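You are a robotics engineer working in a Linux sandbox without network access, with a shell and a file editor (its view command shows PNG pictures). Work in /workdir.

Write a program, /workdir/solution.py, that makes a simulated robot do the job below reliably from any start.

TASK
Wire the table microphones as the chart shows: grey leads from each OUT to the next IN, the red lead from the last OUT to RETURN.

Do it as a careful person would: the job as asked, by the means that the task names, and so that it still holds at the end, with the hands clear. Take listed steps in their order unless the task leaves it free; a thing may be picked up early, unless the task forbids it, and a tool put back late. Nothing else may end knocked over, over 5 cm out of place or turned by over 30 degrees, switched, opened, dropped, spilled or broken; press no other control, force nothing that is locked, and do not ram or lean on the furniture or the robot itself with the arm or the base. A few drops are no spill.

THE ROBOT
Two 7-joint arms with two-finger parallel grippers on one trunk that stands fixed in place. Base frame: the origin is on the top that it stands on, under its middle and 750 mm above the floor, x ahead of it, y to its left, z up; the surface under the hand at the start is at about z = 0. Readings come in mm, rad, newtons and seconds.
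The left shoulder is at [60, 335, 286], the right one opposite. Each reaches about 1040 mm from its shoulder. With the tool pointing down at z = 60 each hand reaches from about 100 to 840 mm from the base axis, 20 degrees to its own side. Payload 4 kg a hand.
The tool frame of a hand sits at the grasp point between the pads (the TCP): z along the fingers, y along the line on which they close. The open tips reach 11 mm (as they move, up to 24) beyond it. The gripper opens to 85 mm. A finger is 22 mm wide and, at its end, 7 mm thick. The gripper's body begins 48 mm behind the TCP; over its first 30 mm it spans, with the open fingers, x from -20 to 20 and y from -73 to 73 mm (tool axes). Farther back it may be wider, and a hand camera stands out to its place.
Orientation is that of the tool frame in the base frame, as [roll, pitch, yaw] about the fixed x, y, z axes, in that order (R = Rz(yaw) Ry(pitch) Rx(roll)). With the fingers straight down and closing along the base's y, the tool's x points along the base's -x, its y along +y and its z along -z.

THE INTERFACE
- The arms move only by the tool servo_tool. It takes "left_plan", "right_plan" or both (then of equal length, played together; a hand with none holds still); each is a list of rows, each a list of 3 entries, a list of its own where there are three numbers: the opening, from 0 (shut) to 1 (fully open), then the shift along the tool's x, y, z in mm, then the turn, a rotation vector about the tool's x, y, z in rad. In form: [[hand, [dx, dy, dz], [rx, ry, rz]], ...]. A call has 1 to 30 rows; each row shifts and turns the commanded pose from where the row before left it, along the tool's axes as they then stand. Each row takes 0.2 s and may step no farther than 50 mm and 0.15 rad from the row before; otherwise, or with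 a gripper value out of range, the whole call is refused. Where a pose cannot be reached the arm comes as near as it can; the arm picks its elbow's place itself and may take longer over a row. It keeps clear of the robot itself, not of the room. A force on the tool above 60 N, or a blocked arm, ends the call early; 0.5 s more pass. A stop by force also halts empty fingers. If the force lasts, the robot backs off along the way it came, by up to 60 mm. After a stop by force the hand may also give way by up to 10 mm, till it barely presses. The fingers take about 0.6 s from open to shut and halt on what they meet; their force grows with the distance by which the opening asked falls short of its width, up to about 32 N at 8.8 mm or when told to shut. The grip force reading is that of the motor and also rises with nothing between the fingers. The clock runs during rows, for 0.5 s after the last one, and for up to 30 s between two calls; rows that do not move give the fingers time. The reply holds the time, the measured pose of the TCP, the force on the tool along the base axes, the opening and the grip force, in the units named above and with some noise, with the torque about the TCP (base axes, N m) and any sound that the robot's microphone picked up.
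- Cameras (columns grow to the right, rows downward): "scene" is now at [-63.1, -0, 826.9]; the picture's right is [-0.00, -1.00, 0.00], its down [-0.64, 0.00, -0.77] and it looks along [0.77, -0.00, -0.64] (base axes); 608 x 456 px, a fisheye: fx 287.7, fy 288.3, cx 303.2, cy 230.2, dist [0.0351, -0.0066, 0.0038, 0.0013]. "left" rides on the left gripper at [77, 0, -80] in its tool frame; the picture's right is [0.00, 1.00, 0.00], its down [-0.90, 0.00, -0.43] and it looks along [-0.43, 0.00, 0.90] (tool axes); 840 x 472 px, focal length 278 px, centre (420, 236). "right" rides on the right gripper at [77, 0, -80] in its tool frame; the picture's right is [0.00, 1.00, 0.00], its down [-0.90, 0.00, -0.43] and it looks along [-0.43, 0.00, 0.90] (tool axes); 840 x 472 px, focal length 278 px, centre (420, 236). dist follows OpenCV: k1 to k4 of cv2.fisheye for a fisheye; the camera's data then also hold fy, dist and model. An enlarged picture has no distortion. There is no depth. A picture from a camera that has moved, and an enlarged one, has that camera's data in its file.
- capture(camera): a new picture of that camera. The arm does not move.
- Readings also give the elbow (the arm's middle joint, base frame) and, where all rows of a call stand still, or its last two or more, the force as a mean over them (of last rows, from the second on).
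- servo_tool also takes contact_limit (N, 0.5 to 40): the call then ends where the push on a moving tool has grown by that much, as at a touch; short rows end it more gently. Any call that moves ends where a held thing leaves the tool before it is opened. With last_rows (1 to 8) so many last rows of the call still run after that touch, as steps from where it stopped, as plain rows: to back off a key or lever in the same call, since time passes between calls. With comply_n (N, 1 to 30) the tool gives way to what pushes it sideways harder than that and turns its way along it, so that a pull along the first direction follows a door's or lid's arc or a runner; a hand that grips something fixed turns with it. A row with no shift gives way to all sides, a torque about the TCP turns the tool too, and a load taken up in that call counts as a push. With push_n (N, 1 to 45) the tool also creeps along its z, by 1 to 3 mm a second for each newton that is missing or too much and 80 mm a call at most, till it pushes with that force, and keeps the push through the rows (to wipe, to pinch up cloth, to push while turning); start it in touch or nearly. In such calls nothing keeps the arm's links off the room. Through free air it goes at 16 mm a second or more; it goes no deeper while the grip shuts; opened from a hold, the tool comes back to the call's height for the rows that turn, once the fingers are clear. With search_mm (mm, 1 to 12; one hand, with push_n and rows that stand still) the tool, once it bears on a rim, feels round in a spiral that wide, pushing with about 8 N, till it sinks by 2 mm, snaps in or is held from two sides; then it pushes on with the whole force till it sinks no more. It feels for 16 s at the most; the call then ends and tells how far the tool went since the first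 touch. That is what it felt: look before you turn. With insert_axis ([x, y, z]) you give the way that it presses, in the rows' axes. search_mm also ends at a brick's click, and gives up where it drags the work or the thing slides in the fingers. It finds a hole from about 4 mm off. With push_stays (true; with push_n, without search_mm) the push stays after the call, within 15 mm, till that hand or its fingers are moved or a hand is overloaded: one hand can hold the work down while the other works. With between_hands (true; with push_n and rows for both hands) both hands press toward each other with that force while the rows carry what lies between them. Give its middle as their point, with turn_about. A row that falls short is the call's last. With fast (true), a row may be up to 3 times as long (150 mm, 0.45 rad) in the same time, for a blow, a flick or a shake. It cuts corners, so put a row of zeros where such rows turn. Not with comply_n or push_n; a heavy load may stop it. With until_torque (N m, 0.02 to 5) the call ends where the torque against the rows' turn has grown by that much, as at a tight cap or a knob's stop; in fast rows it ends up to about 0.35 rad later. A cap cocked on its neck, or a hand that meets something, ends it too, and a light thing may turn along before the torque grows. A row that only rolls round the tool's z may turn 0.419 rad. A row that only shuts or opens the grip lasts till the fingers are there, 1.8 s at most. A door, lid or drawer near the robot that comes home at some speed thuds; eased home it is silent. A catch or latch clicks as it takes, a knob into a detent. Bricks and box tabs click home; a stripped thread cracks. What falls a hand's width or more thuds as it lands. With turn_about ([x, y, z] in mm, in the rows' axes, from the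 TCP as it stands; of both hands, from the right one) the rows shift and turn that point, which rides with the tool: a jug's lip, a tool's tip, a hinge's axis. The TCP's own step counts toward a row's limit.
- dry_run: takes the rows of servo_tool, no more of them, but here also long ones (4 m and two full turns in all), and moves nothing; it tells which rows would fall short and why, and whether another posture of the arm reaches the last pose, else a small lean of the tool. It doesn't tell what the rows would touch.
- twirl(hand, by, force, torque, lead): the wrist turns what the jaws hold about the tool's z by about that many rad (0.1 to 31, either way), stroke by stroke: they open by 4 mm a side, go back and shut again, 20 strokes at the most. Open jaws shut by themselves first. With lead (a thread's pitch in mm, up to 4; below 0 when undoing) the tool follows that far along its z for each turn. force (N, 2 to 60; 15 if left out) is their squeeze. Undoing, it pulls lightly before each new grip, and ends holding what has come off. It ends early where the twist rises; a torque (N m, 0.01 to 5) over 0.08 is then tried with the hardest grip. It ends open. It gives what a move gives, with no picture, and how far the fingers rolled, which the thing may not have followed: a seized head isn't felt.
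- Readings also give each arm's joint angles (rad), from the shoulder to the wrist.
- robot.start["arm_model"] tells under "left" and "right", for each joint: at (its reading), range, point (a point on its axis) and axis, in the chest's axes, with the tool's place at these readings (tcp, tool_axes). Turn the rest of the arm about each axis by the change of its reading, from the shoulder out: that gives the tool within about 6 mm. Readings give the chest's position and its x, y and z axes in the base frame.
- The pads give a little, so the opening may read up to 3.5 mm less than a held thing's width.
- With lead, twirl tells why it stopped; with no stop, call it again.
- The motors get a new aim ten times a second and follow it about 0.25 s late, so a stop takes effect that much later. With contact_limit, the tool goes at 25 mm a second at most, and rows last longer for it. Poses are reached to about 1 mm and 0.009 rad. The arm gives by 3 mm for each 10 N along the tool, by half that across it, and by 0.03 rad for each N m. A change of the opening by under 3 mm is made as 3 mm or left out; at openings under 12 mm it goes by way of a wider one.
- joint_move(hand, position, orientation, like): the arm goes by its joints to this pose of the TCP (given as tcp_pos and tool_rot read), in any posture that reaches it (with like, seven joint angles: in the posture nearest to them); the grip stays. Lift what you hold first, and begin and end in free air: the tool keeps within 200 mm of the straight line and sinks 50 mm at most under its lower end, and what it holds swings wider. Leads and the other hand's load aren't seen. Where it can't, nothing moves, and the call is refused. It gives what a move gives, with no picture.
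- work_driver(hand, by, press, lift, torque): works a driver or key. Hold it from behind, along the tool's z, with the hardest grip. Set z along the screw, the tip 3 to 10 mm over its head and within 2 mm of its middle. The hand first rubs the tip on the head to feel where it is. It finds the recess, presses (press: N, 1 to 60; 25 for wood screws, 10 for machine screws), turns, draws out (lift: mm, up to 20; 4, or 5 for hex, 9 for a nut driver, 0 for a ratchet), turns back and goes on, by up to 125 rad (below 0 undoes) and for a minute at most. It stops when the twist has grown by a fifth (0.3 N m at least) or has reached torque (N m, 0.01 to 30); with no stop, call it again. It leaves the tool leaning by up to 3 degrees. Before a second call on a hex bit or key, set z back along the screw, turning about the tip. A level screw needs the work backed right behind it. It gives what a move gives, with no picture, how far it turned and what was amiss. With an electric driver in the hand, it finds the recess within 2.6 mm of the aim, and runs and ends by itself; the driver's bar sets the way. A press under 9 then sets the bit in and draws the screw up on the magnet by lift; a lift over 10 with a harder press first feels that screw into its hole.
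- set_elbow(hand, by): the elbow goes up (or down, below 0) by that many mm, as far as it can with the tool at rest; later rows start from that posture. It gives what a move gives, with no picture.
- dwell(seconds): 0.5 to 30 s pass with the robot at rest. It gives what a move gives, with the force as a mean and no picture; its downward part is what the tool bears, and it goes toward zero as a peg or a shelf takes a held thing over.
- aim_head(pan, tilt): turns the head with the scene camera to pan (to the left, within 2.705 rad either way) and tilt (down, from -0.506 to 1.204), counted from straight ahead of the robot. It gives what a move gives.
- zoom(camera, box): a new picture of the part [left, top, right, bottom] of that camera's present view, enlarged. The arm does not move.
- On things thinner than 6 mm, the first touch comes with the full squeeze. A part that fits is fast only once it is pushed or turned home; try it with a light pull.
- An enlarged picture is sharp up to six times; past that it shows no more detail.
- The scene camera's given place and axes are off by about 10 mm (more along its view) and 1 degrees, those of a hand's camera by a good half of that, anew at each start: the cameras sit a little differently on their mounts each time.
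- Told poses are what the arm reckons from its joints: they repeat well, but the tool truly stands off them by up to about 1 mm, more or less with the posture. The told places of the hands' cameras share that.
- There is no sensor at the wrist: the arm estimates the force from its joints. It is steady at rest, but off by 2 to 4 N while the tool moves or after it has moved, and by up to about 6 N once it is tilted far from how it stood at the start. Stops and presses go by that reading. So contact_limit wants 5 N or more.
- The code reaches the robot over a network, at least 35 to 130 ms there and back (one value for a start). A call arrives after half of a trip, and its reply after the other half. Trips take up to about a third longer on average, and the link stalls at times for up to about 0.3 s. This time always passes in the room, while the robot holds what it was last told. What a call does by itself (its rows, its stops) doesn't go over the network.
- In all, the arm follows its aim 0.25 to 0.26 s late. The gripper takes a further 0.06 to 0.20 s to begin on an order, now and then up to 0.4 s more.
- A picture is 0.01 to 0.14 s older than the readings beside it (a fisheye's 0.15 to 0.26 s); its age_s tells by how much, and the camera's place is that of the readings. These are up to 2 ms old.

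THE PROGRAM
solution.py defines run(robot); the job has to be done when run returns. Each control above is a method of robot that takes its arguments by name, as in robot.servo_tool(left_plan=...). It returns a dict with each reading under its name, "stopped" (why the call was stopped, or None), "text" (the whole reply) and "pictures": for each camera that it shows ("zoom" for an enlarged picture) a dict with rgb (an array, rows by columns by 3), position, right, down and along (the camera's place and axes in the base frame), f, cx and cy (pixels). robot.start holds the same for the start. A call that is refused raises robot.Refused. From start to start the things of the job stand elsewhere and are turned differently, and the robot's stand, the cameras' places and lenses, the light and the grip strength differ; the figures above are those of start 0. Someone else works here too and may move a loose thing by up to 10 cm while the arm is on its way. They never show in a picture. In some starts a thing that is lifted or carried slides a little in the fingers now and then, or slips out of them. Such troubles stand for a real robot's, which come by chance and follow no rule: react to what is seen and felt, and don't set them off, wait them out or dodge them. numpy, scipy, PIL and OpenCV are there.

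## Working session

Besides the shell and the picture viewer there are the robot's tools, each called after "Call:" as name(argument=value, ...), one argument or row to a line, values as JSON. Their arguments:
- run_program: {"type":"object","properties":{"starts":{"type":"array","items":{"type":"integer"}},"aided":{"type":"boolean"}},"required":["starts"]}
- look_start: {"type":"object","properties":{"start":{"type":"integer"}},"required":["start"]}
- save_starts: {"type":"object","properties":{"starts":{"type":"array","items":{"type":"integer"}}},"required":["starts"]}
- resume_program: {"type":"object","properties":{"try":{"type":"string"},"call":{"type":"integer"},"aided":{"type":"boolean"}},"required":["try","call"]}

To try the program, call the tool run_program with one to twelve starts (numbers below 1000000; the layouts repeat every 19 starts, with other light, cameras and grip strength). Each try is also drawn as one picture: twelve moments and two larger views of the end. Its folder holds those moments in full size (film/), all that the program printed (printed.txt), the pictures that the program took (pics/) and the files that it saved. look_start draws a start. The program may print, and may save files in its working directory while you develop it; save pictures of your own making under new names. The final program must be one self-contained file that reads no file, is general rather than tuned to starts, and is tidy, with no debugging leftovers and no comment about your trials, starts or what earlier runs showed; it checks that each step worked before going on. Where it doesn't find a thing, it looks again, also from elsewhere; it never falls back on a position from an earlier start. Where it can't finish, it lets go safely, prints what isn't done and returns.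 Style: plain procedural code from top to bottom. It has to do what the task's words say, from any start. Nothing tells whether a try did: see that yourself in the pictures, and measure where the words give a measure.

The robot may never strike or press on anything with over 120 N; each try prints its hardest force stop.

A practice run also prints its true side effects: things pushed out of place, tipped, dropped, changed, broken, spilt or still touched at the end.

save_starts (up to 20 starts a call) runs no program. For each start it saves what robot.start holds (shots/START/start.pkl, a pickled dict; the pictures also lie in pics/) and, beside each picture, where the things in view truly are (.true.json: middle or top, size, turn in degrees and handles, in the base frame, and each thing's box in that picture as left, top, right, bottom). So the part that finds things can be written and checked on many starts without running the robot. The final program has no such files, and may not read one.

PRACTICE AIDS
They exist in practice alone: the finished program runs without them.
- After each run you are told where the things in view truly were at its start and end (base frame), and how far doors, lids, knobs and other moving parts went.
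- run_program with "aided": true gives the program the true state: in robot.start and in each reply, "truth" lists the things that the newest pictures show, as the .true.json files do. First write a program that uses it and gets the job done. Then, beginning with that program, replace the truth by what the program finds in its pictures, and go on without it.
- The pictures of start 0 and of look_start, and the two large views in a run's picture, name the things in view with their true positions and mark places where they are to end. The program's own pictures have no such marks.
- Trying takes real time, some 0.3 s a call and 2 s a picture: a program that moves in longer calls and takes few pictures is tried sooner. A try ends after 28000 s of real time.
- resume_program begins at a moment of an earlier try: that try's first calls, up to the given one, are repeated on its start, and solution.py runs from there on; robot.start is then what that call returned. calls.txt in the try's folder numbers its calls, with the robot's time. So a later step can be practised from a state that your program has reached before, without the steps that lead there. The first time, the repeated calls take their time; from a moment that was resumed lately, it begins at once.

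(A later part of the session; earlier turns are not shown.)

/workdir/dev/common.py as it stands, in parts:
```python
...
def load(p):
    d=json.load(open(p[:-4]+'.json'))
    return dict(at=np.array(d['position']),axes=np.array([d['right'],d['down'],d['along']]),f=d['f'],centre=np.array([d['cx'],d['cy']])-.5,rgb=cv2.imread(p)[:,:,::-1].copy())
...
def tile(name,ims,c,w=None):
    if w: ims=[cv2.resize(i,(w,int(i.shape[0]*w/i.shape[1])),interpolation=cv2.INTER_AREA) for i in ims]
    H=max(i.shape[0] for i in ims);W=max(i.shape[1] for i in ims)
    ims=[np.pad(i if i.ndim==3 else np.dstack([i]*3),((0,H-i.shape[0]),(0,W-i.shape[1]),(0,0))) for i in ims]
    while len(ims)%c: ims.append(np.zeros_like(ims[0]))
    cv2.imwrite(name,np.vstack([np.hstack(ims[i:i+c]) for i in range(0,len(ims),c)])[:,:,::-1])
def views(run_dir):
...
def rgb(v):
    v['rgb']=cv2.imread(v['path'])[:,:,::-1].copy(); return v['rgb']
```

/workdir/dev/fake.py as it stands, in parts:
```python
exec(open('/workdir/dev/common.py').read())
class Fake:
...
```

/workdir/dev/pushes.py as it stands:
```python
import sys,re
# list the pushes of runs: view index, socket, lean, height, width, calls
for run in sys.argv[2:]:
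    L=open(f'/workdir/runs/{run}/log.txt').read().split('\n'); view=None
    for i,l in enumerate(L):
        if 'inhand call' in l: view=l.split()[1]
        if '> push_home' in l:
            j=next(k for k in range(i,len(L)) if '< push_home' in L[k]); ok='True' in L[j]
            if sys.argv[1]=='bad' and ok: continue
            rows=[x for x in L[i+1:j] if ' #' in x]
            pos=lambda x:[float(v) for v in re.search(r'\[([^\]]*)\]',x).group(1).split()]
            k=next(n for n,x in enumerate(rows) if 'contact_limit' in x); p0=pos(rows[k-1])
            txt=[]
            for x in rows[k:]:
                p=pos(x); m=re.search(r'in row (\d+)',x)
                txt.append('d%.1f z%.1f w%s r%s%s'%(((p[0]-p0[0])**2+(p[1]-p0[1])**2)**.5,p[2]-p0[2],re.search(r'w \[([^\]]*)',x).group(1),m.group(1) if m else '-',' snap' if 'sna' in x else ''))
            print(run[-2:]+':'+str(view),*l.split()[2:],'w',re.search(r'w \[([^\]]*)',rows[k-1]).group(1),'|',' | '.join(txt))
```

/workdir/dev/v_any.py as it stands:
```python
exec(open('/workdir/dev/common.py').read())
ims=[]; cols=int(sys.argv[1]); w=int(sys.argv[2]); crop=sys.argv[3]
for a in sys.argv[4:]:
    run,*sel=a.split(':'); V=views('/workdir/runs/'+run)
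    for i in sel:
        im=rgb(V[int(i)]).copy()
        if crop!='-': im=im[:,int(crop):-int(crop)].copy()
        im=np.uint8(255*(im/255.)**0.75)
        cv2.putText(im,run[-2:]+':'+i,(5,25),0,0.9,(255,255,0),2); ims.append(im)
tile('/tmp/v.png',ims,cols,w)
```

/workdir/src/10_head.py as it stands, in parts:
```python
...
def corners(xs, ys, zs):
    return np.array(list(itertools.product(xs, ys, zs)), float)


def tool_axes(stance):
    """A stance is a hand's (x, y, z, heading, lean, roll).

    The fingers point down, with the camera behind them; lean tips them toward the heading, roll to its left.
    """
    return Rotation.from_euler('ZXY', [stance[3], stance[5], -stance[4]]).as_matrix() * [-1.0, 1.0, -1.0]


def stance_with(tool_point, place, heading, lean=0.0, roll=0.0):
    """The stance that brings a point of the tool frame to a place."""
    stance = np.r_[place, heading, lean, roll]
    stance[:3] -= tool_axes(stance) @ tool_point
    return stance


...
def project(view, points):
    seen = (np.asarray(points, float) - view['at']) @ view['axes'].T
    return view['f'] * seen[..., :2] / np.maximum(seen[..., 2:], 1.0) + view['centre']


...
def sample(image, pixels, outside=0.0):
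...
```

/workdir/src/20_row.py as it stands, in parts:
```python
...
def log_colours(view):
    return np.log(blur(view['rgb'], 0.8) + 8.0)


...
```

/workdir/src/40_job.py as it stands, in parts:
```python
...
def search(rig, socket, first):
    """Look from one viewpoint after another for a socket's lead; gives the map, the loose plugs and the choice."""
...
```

View /tmp/v.png

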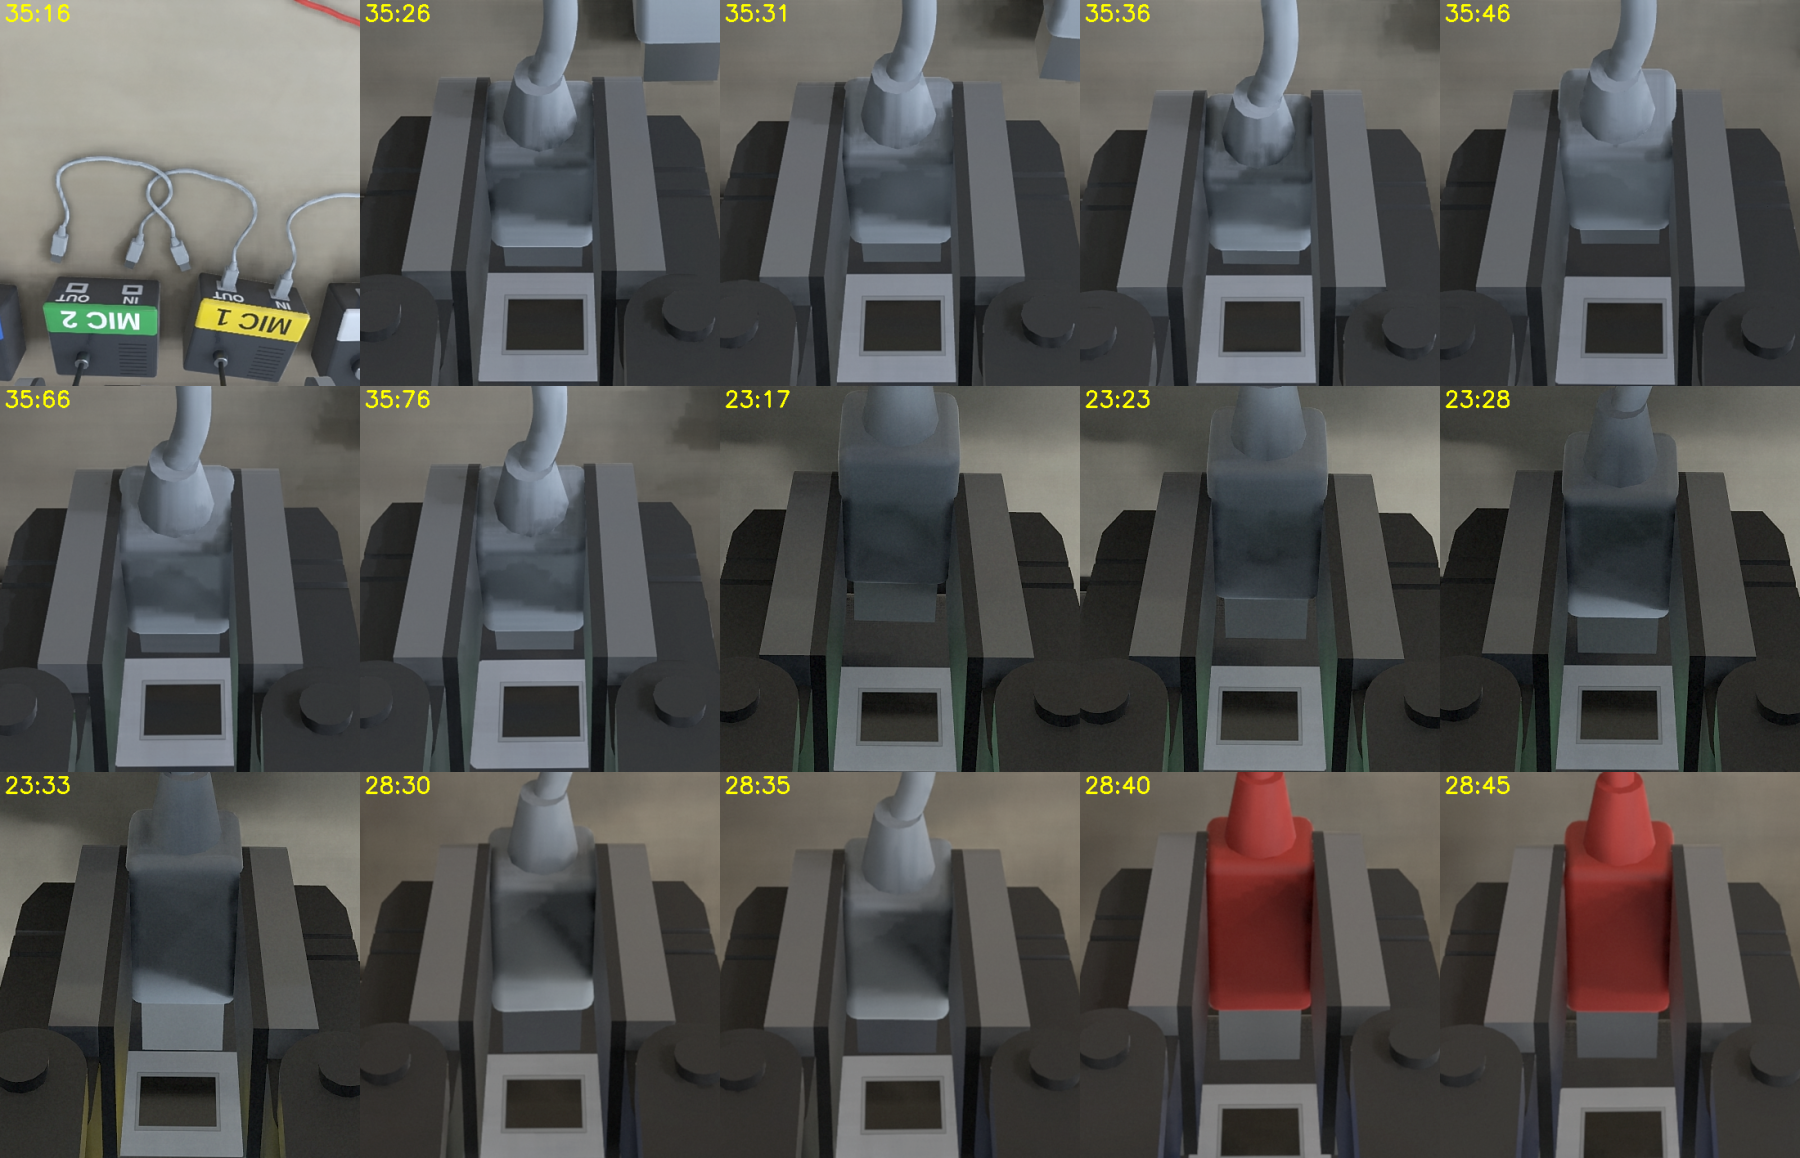

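```bash
cd /workdir && grep -A9 "look 17 inhand" runs/026_start23/log.txt | cut -c1-200; python dev/pushes.py all 026_start23 026_start28 026_start22| cut -c1-130; cat dev/v_inhand.py | head -30; python dev/v_any.py 3 600 - 026_start23:13:16:22 026_start35:25:30:75
```

```text
  look 17 inhand call 116
  > push_home left (MIC 2,IN) 0.25 4.89
    #117 L 5 [334.6 -23.2 53.6] F [2 -1 -1] w [15.1] el [221 146 628] q [0.87 -1.62]  
    #118 L 2 [334.6 -23.1 53.7] F [1 -1 -1] w [15.1] el [221 146 628] q [0.87 -1.62]  
    #119 L 2 [333.5 -24.3 52.4] F [1 -2 -1] w [15.1] el [221 145 628] q [0.88 -1.62]  
    #120 L 2 [333.7 -23.2 53.9] F [2 -1 -2] w [15.1] el [223 148 629] q [0.86 -1.61]  
    #121 L 27 contact_limit=20 [331.6 -47.7 53.8] F [1 2 0] w [15.1] el [212 129 623] q [0.95 -1.7] stopped in row 24 (left hand): LIMIT 
    #122 L 12 contact_limit=30 [331.6 -47.8 53.8] F [2 -0 -1] w [15.1] el [211 128 622] q [0.95 -1.7] stopped in row 12 (left hand): LIMIT 
  < push_home False
< serve MISS the plug did not snap in
23:7 left (MIC 3,IN) 0.25 1.59 w 15.1 | d21.7 z0.0 w15.1 r22 snap
23:12 left (MIC 2,OUT) 0.25 2.09 w 14.9 | d24.8 z-0.1 w14.9 r24 snap
23:17 left (MIC 2,IN) 0.25 4.89 w 15.1 | d24.6 z-0.1 w15.1 r24 | d24.7 z-0.1 w15.1 r12
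23:23 left (MIC 2,IN) 0.25 4.99 w 14.9 | d24.2 z-0.4 w14.9 r24 | d24.3 z-0.4 w14.9 r12
23:28 left (MIC 2,IN) 0.25 4.29 w 15.1 | d23.1 z0.5 w14.9 r23 snap
23:33 left (MIC 1,OUT) 0.25 1.79 w 14.9 | d17.9 z-1.7 w14.9 r19 | d19.7 z-2.1 w14.9 r14
23:38 left (MIC 1,OUT) 0.25 1.79 w 14.9 | d23.6 z-1.1 w14.9 r26 snap
23:43 left (MIC 1,IN) 0.25 2.19 w 15.1 | d23.2 z0.7 w15.1 r23 snap
23:48 left (CONTROL,OUT) 0.25 2.39 w 15.1 | d22.4 z0.1 w14.9 r24 snap
23:58 left (MIC 3,OUT) 0.25 2.39 w 15.1 | d22.7 z-0.5 w15.1 r21 snap
23:63 left (CONTROL,RETURN) 0.25 1.69 w 14.9 | d20.9 z0.1 w14.9 r23 snap
28:5 left (CONTROL,OUT) 0.25 2.59 w 15.2 | d20.9 z0.0 w15.2 r23 snap
28:10 left (MIC 1,IN) 0.25 2.49 w 14.8 | d21.3 z0.2 w14.8 r23 snap
28:15 left (MIC 1,OUT) 0.25 2.69 w 14.8 | d21.9 z-0.5 w14.8 r22 snap
28:20 left (MIC 2,IN) 0.25 2.19 w 15.2 | d20.8 z-0.4 w14.8 r22 snap
28:25 left (MIC 2,OUT) 0.25 1.89 w 15.2 | d21.5 z0.0 w14.8 r22 snap
28:30 left (MIC 3,IN) 0.25 2.19 w 15.2 | d9.4 z-0.5 w15.2 r14 | d26.6 z-2.7 w15.2 r-
28:35 left (MIC 3,IN) 0.25 1.29 w 15.2 | d23.0 z0.3 w14.8 r22 snap
28:40 left (MIC 3,OUT) 0.1 1.72 w 14.8 | d20.9 z-1.2 w15.2 r20 | d28.9 z-1.0 w15.2 r-
28:45 left (MIC 3,OUT) 0.1 5.12 w 15.2 | d23.1 z-0.3 w14.8 r21 snap
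28:50 left (CONTROL,RETURN) 0.25 1.99 w 14.8 | d22.5 z-0.2 w15.2 r24 snap
22:5 left (CONTROL,OUT) 0.25 2.69 w 15.1 | d19.6 z-0.2 w15.1 r23 snap
22:10 left (MIC 1,IN) 0.25 1.39 w 15.1 | d21.7 z-0.3 w14.8 r23 snap
22:15 left (MIC 1,OUT) 0.25 1.89 w 15.1 | d20.3 z0.0 w14.8 r22 snap
22:20 left (MIC 2,IN) 0.25 1.89 w 14.8 | d21.5 z-0.2 w14.8 r22 snap
22:25 left (MIC 2,OUT) 0.1 1.72 w 15.1 | d21.4 z-0.8 w14.8 r21 snap
22:30 left (MIC 3,IN) 0.25 1.49 w 14.8 | d19.6 z0.0 w14.8 r20 snap
22:37 left (MIC 3,OUT) 0.1 2.62 w 14.8 | d22.4 z-0.6 w14.8 r22 snap
22:42 left (CONTROL,RETURN) 0.25 1.99 w 14.8 | d21.4 z0.2 w15.1 r24 snap
import sys; sys.path.insert(0,'/workdir/dev')
from common import *
run_dir=sys.argv[1]; tag=sys.argv[2] if len(sys.argv)>2 else 'plug_in'
V=views(run_dir)
ims=[]
for v in V:
    if v['tag']!=tag: continue
    im=rgb(v)
    if v['held']:
        hand,lean,height,socket=v['held']
        rig={'boxes':v['boxes']}
        seat=seat_of(rig,socket,FRONT_GAP)
        for pts in ([[25,-5.85,34],[25,5.85,34]],[[13,-7.5,36.5],[13,7.5,36.5]]):
            p=project(v,to_world(seat,pts)); cv2.line(im,tuple(np.int32(p[0])),tuple(np.int32(p[1])),(255,0,255),1)
        seat=seat_of(rig,socket,0)
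        p=project(v,to_world(seat,[[13,-6.5,34.5],[13,6.5,34.5],[13,6.5,25.5],[13,-6.5,25.5]])); cv2.polylines(im,[np.int32(p)],True,(0,255,0),1)
        H,W=im.shape[:2]
        im=im[:,W//2-W//6:W//2+W//6].copy()
        cv2.putText(im,f"{v['call']} {socket}",(3,15),0,0.5,(255,255,0),1)
    ims.append(im)
print(ims[0].shape)
tile('/tmp/a.png',ims,7,260)
```

View /tmp/v.png

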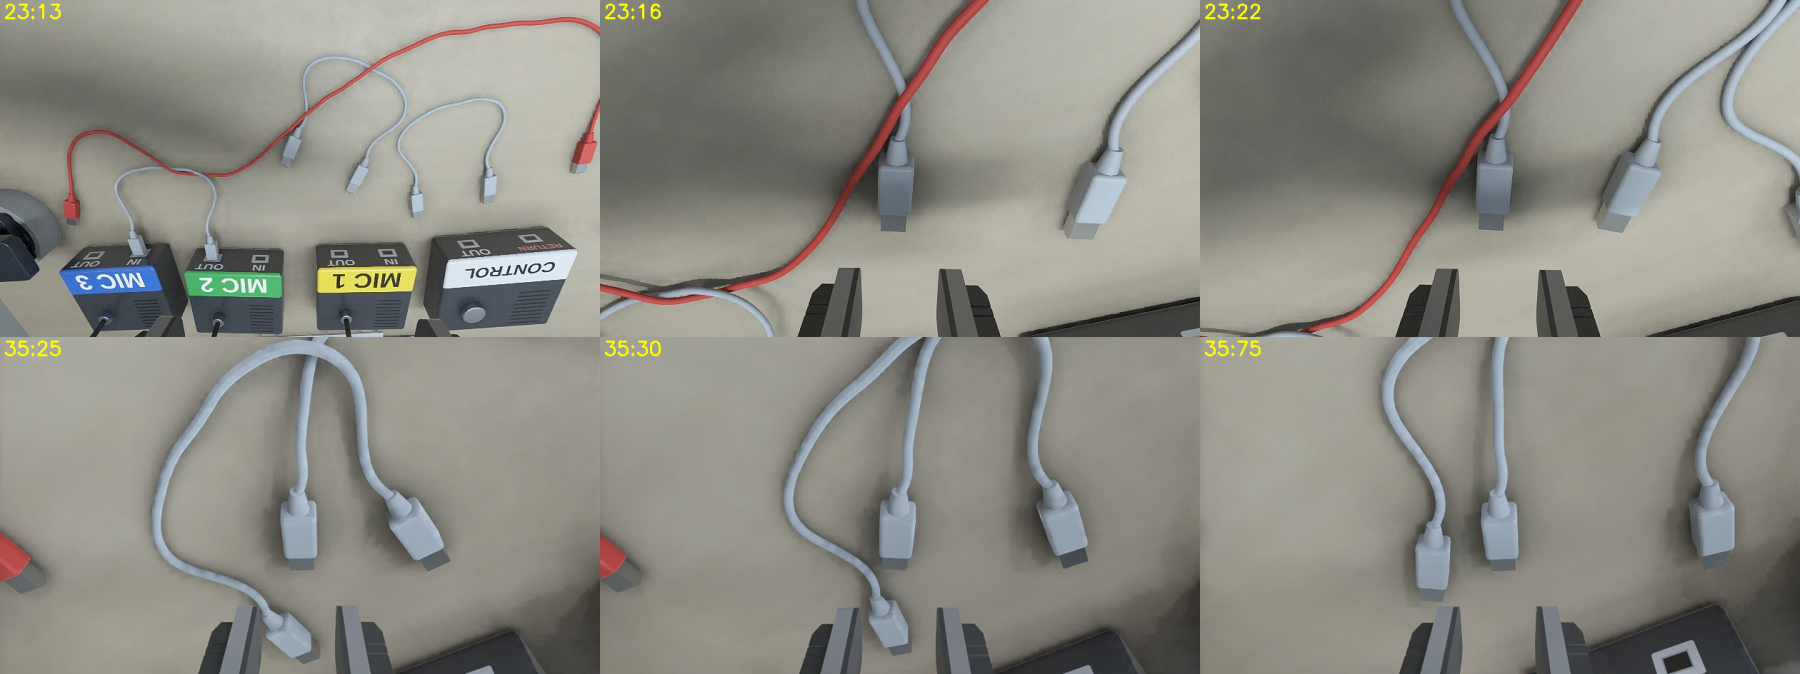

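```bash
cd /workdir && cat > dev/ih_data.py <<'E'
exec(open('/workdir/dev/common.py').read())
import re
D=[]
for run in sorted(glob.glob('/workdir/runs/02[3-9]_*')+glob.glob('/workdir/runs/03*')):
    if not glob.glob(run+'/views.pkl') or '024_' in run: continue
    V=views(run); L=open(run+'/log.txt').read().split('\n')
    for i,v in enumerate(V):
        if v['tag'] not in ('inhand','plug_in') or not v['held']: continue
        k=next(n for n,l in enumerate(L) if re.search(r'look %d \w+ call'%i,l))
        a=next(l for l in L[k:] if '> push_home' in l); ok='True' in next(l for l in L[k:] if '< push_home' in l)
        down=v['held'][1][1]; lean=down[4]; height=(down[:3]+tool_axes(down)@[0,0,23])[2]-11*abs(np.sin(lean))
        st=stance_with([0,0,23],[4*lean-7,0,height+11*abs(np.sin(lean))],0,lean); at,axes=v['mount']
        D.append(dict(name=run[-2:].strip('t')+':'+str(i),path=v['path'],lean=lean,height=height,ok=ok,red=('RETURN' in a or 'MIC 3,OUT' in a),
             at=st[:3]+tool_axes(st)@at,axes=axes@tool_axes(st).T,f=v['f'],centre=v['centre']))
pickle.dump(D,open('/workdir/dev/ih.pkl','wb')); print(len(D),sum(d['ok'] for d in D))
E
python dev/ih_data.py; cat > dev/ih_view.py <<'E'
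exec(open('/workdir/dev/common.py').read())
D=pickle.load(open('/workdir/dev/ih.pkl','rb'))
sel=D[::9][:24]
ims=[]
for v in sel:
    im=np.uint8(255*(rgb(v)/255.)**0.6)
    for (x,z,w),c in (((25,4,6),(255,0,255)),((13,6.5,7),(0,255,0)),((-13,6.5,7),(255,255,0)),((-13,-6.5,7),(0,255,255)),((-24,0,3),(255,255,255))):
        for s in (1,-1):
            p=project(v,[[x,s*w,z+6.5],[x,s*(w+4),z+6.5]]); cv2.line(im,tuple(np.int32(p[0])),tuple(np.int32(p[1])),c,1)
    im=im[:400,310:530].copy(); cv2.putText(im,'%s %.2f %.1f'%(v['name'],v['lean'],v['height']),(3,392),0,0.6,(255,255,0) if v['ok'] else (255,0,0),2); ims.append(im)
tile('/tmp/v.png',ims,8)
E
python dev/ih_view.py
```

```text
160 138
```

View /tmp/v.png

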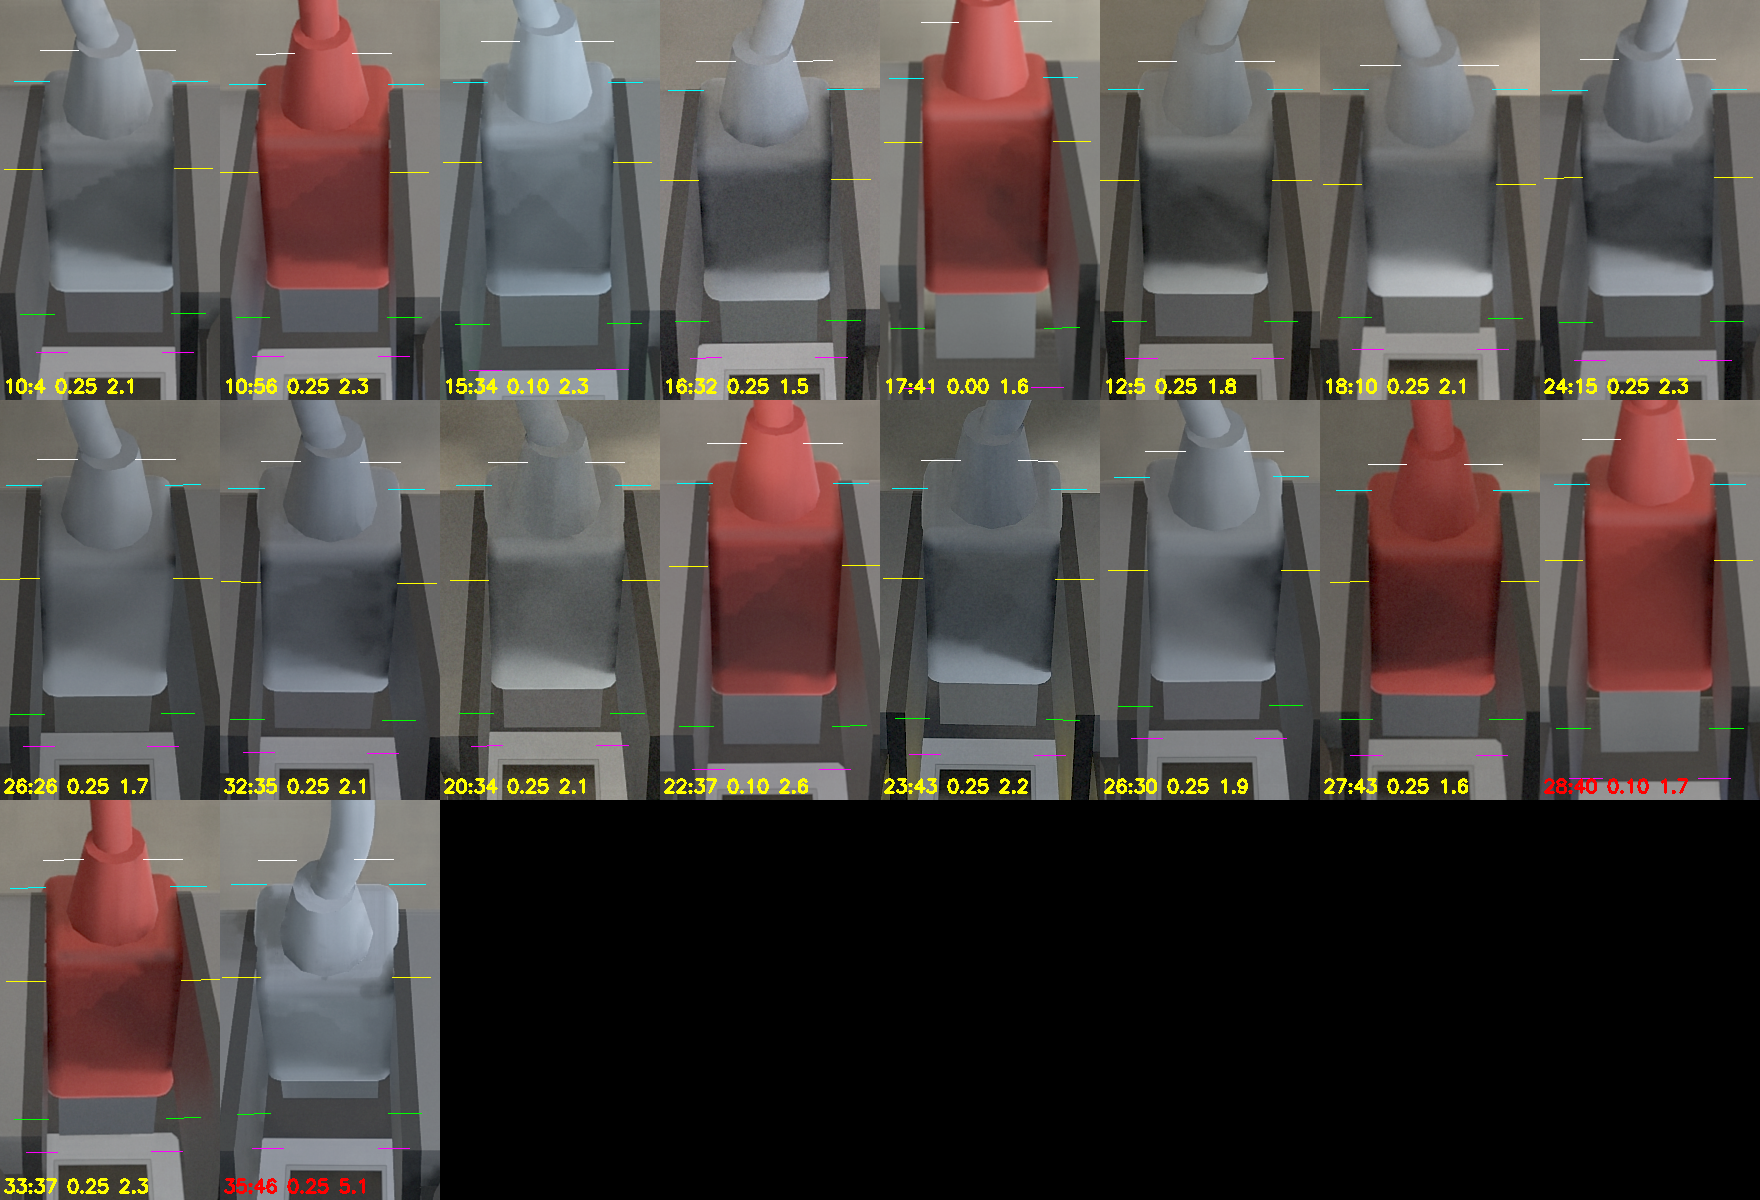

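```bash
cd /workdir && cat > dev/ih_fit.py <<'E'
exec(open('/workdir/dev/common.py').read())
D=pickle.load(open('/workdir/dev/ih.pkl','rb'))
import time
def side_view(shift, pitch, outline):
    """Where points (ahead, up) of a plug's side outline are when it lies on the table with this shift and pitch."""
    turn = np.exp(1j * pitch)[:, None]
    lowest = (np.array([13 - 6.5j, -13 - 6.5j, 25 - 4j, -24 - 2.5j]) * turn).imag.min(1)
    return outline * turn + (shift - 1j * lowest)[:, None]
E3=np.array([float(a) for a in sys.argv[1].split(',')])
def fit_grip(view):
    shift, pitch, _ = corners(np.arange(-13, 5, 0.15), np.arange(-0.5, 0.3, 0.015), [0]).T
    marks = side_view(shift, pitch, np.array([25 + 4j, E3[0] + E3[1]*1j, E3[2] + E3[3]*1j]))
    colours = log_colours(view)
    steps = []
    for mark, across in zip(marks.T, (np.arange(-4.5, 4.6), np.arange(-4.5, 4.6), np.array([-6, -5.5, -5, 5, 5.5, 6]))):
        pixels = project(view, np.stack(np.broadcast_arrays(mark.real[:, None], across, mark.imag[:, None]), -1))
        steps.append(np.mean(sample(colours, pixels - [0, 2]) - sample(colours, pixels + [0, 2]), 1))
    tip, front, rear = steps[0].mean(1), np.linalg.norm(steps[1], axis=1), np.linalg.norm(steps[2], axis=1)
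    score = np.tanh(tip / 0.12) + np.tanh(front / 0.4) + 0.5 * np.tanh(rear / 0.2)
    k = np.argmax(score)
    return shift[k], pitch[k], score[k], tip[k], front[k], rear[k], marks[k]
R=[]
for v in D:
    rgb(v); r=fit_grip(v); v['fit']=r; R.append(r[:6]); del v['rgb']
R=np.array(R); ok=np.array([v['ok'] for v in D])
print('ok  median',np.median(R[ok],0),'\n p10',np.percentile(R[ok],10,0),'\n p90',np.percentile(R[ok],90,0))
sel=[v for v in D if not v['ok'] or abs(v['fit'][1]-np.median(R[ok,1]))>0.1 or v['fit'][2]<1.2]
print(len(sel))
ims=[]
for v in sel[:40]:
    im=np.uint8(255*(rgb(v)/255.)**0.6)
    for m,c in zip(v['fit'][6],((255,0,255),(0,255,0),(0,255,255))):
        for s in (1,-1):
            p=project(v,[[m.real,s*6,m.imag],[m.real,s*11,m.imag]]); cv2.line(im,tuple(np.int32(p[0])),tuple(np.int32(p[1])),c,2)
    im=im[:420,320:520].copy(); col=(255,255,0) if v['ok'] else (255,60,60)
    cv2.putText(im,v['name'],(3,390),0,0.7,col,2); cv2.putText(im,'%.1f %.2f %.1f'%v['fit'][:3],(3,414),0,0.7,col,2); ims.append(im)
tile('/tmp/v.png',ims,10,170)
E
time python dev/ih_fit.py 12.6,6.1,-12.6,-6.1
```

```text
ok  median [-3.85 -0.05  2.31  0.41  1.14  0.18] 
 p10 [-7.09 -0.39  2.09  0.25  0.74  0.04] 
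 p90 [ 4.25 -0.    2.46  0.95  1.45  0.67]
69
real	0m6.651s
user	0m6.289s
sys	0m0.499s
```

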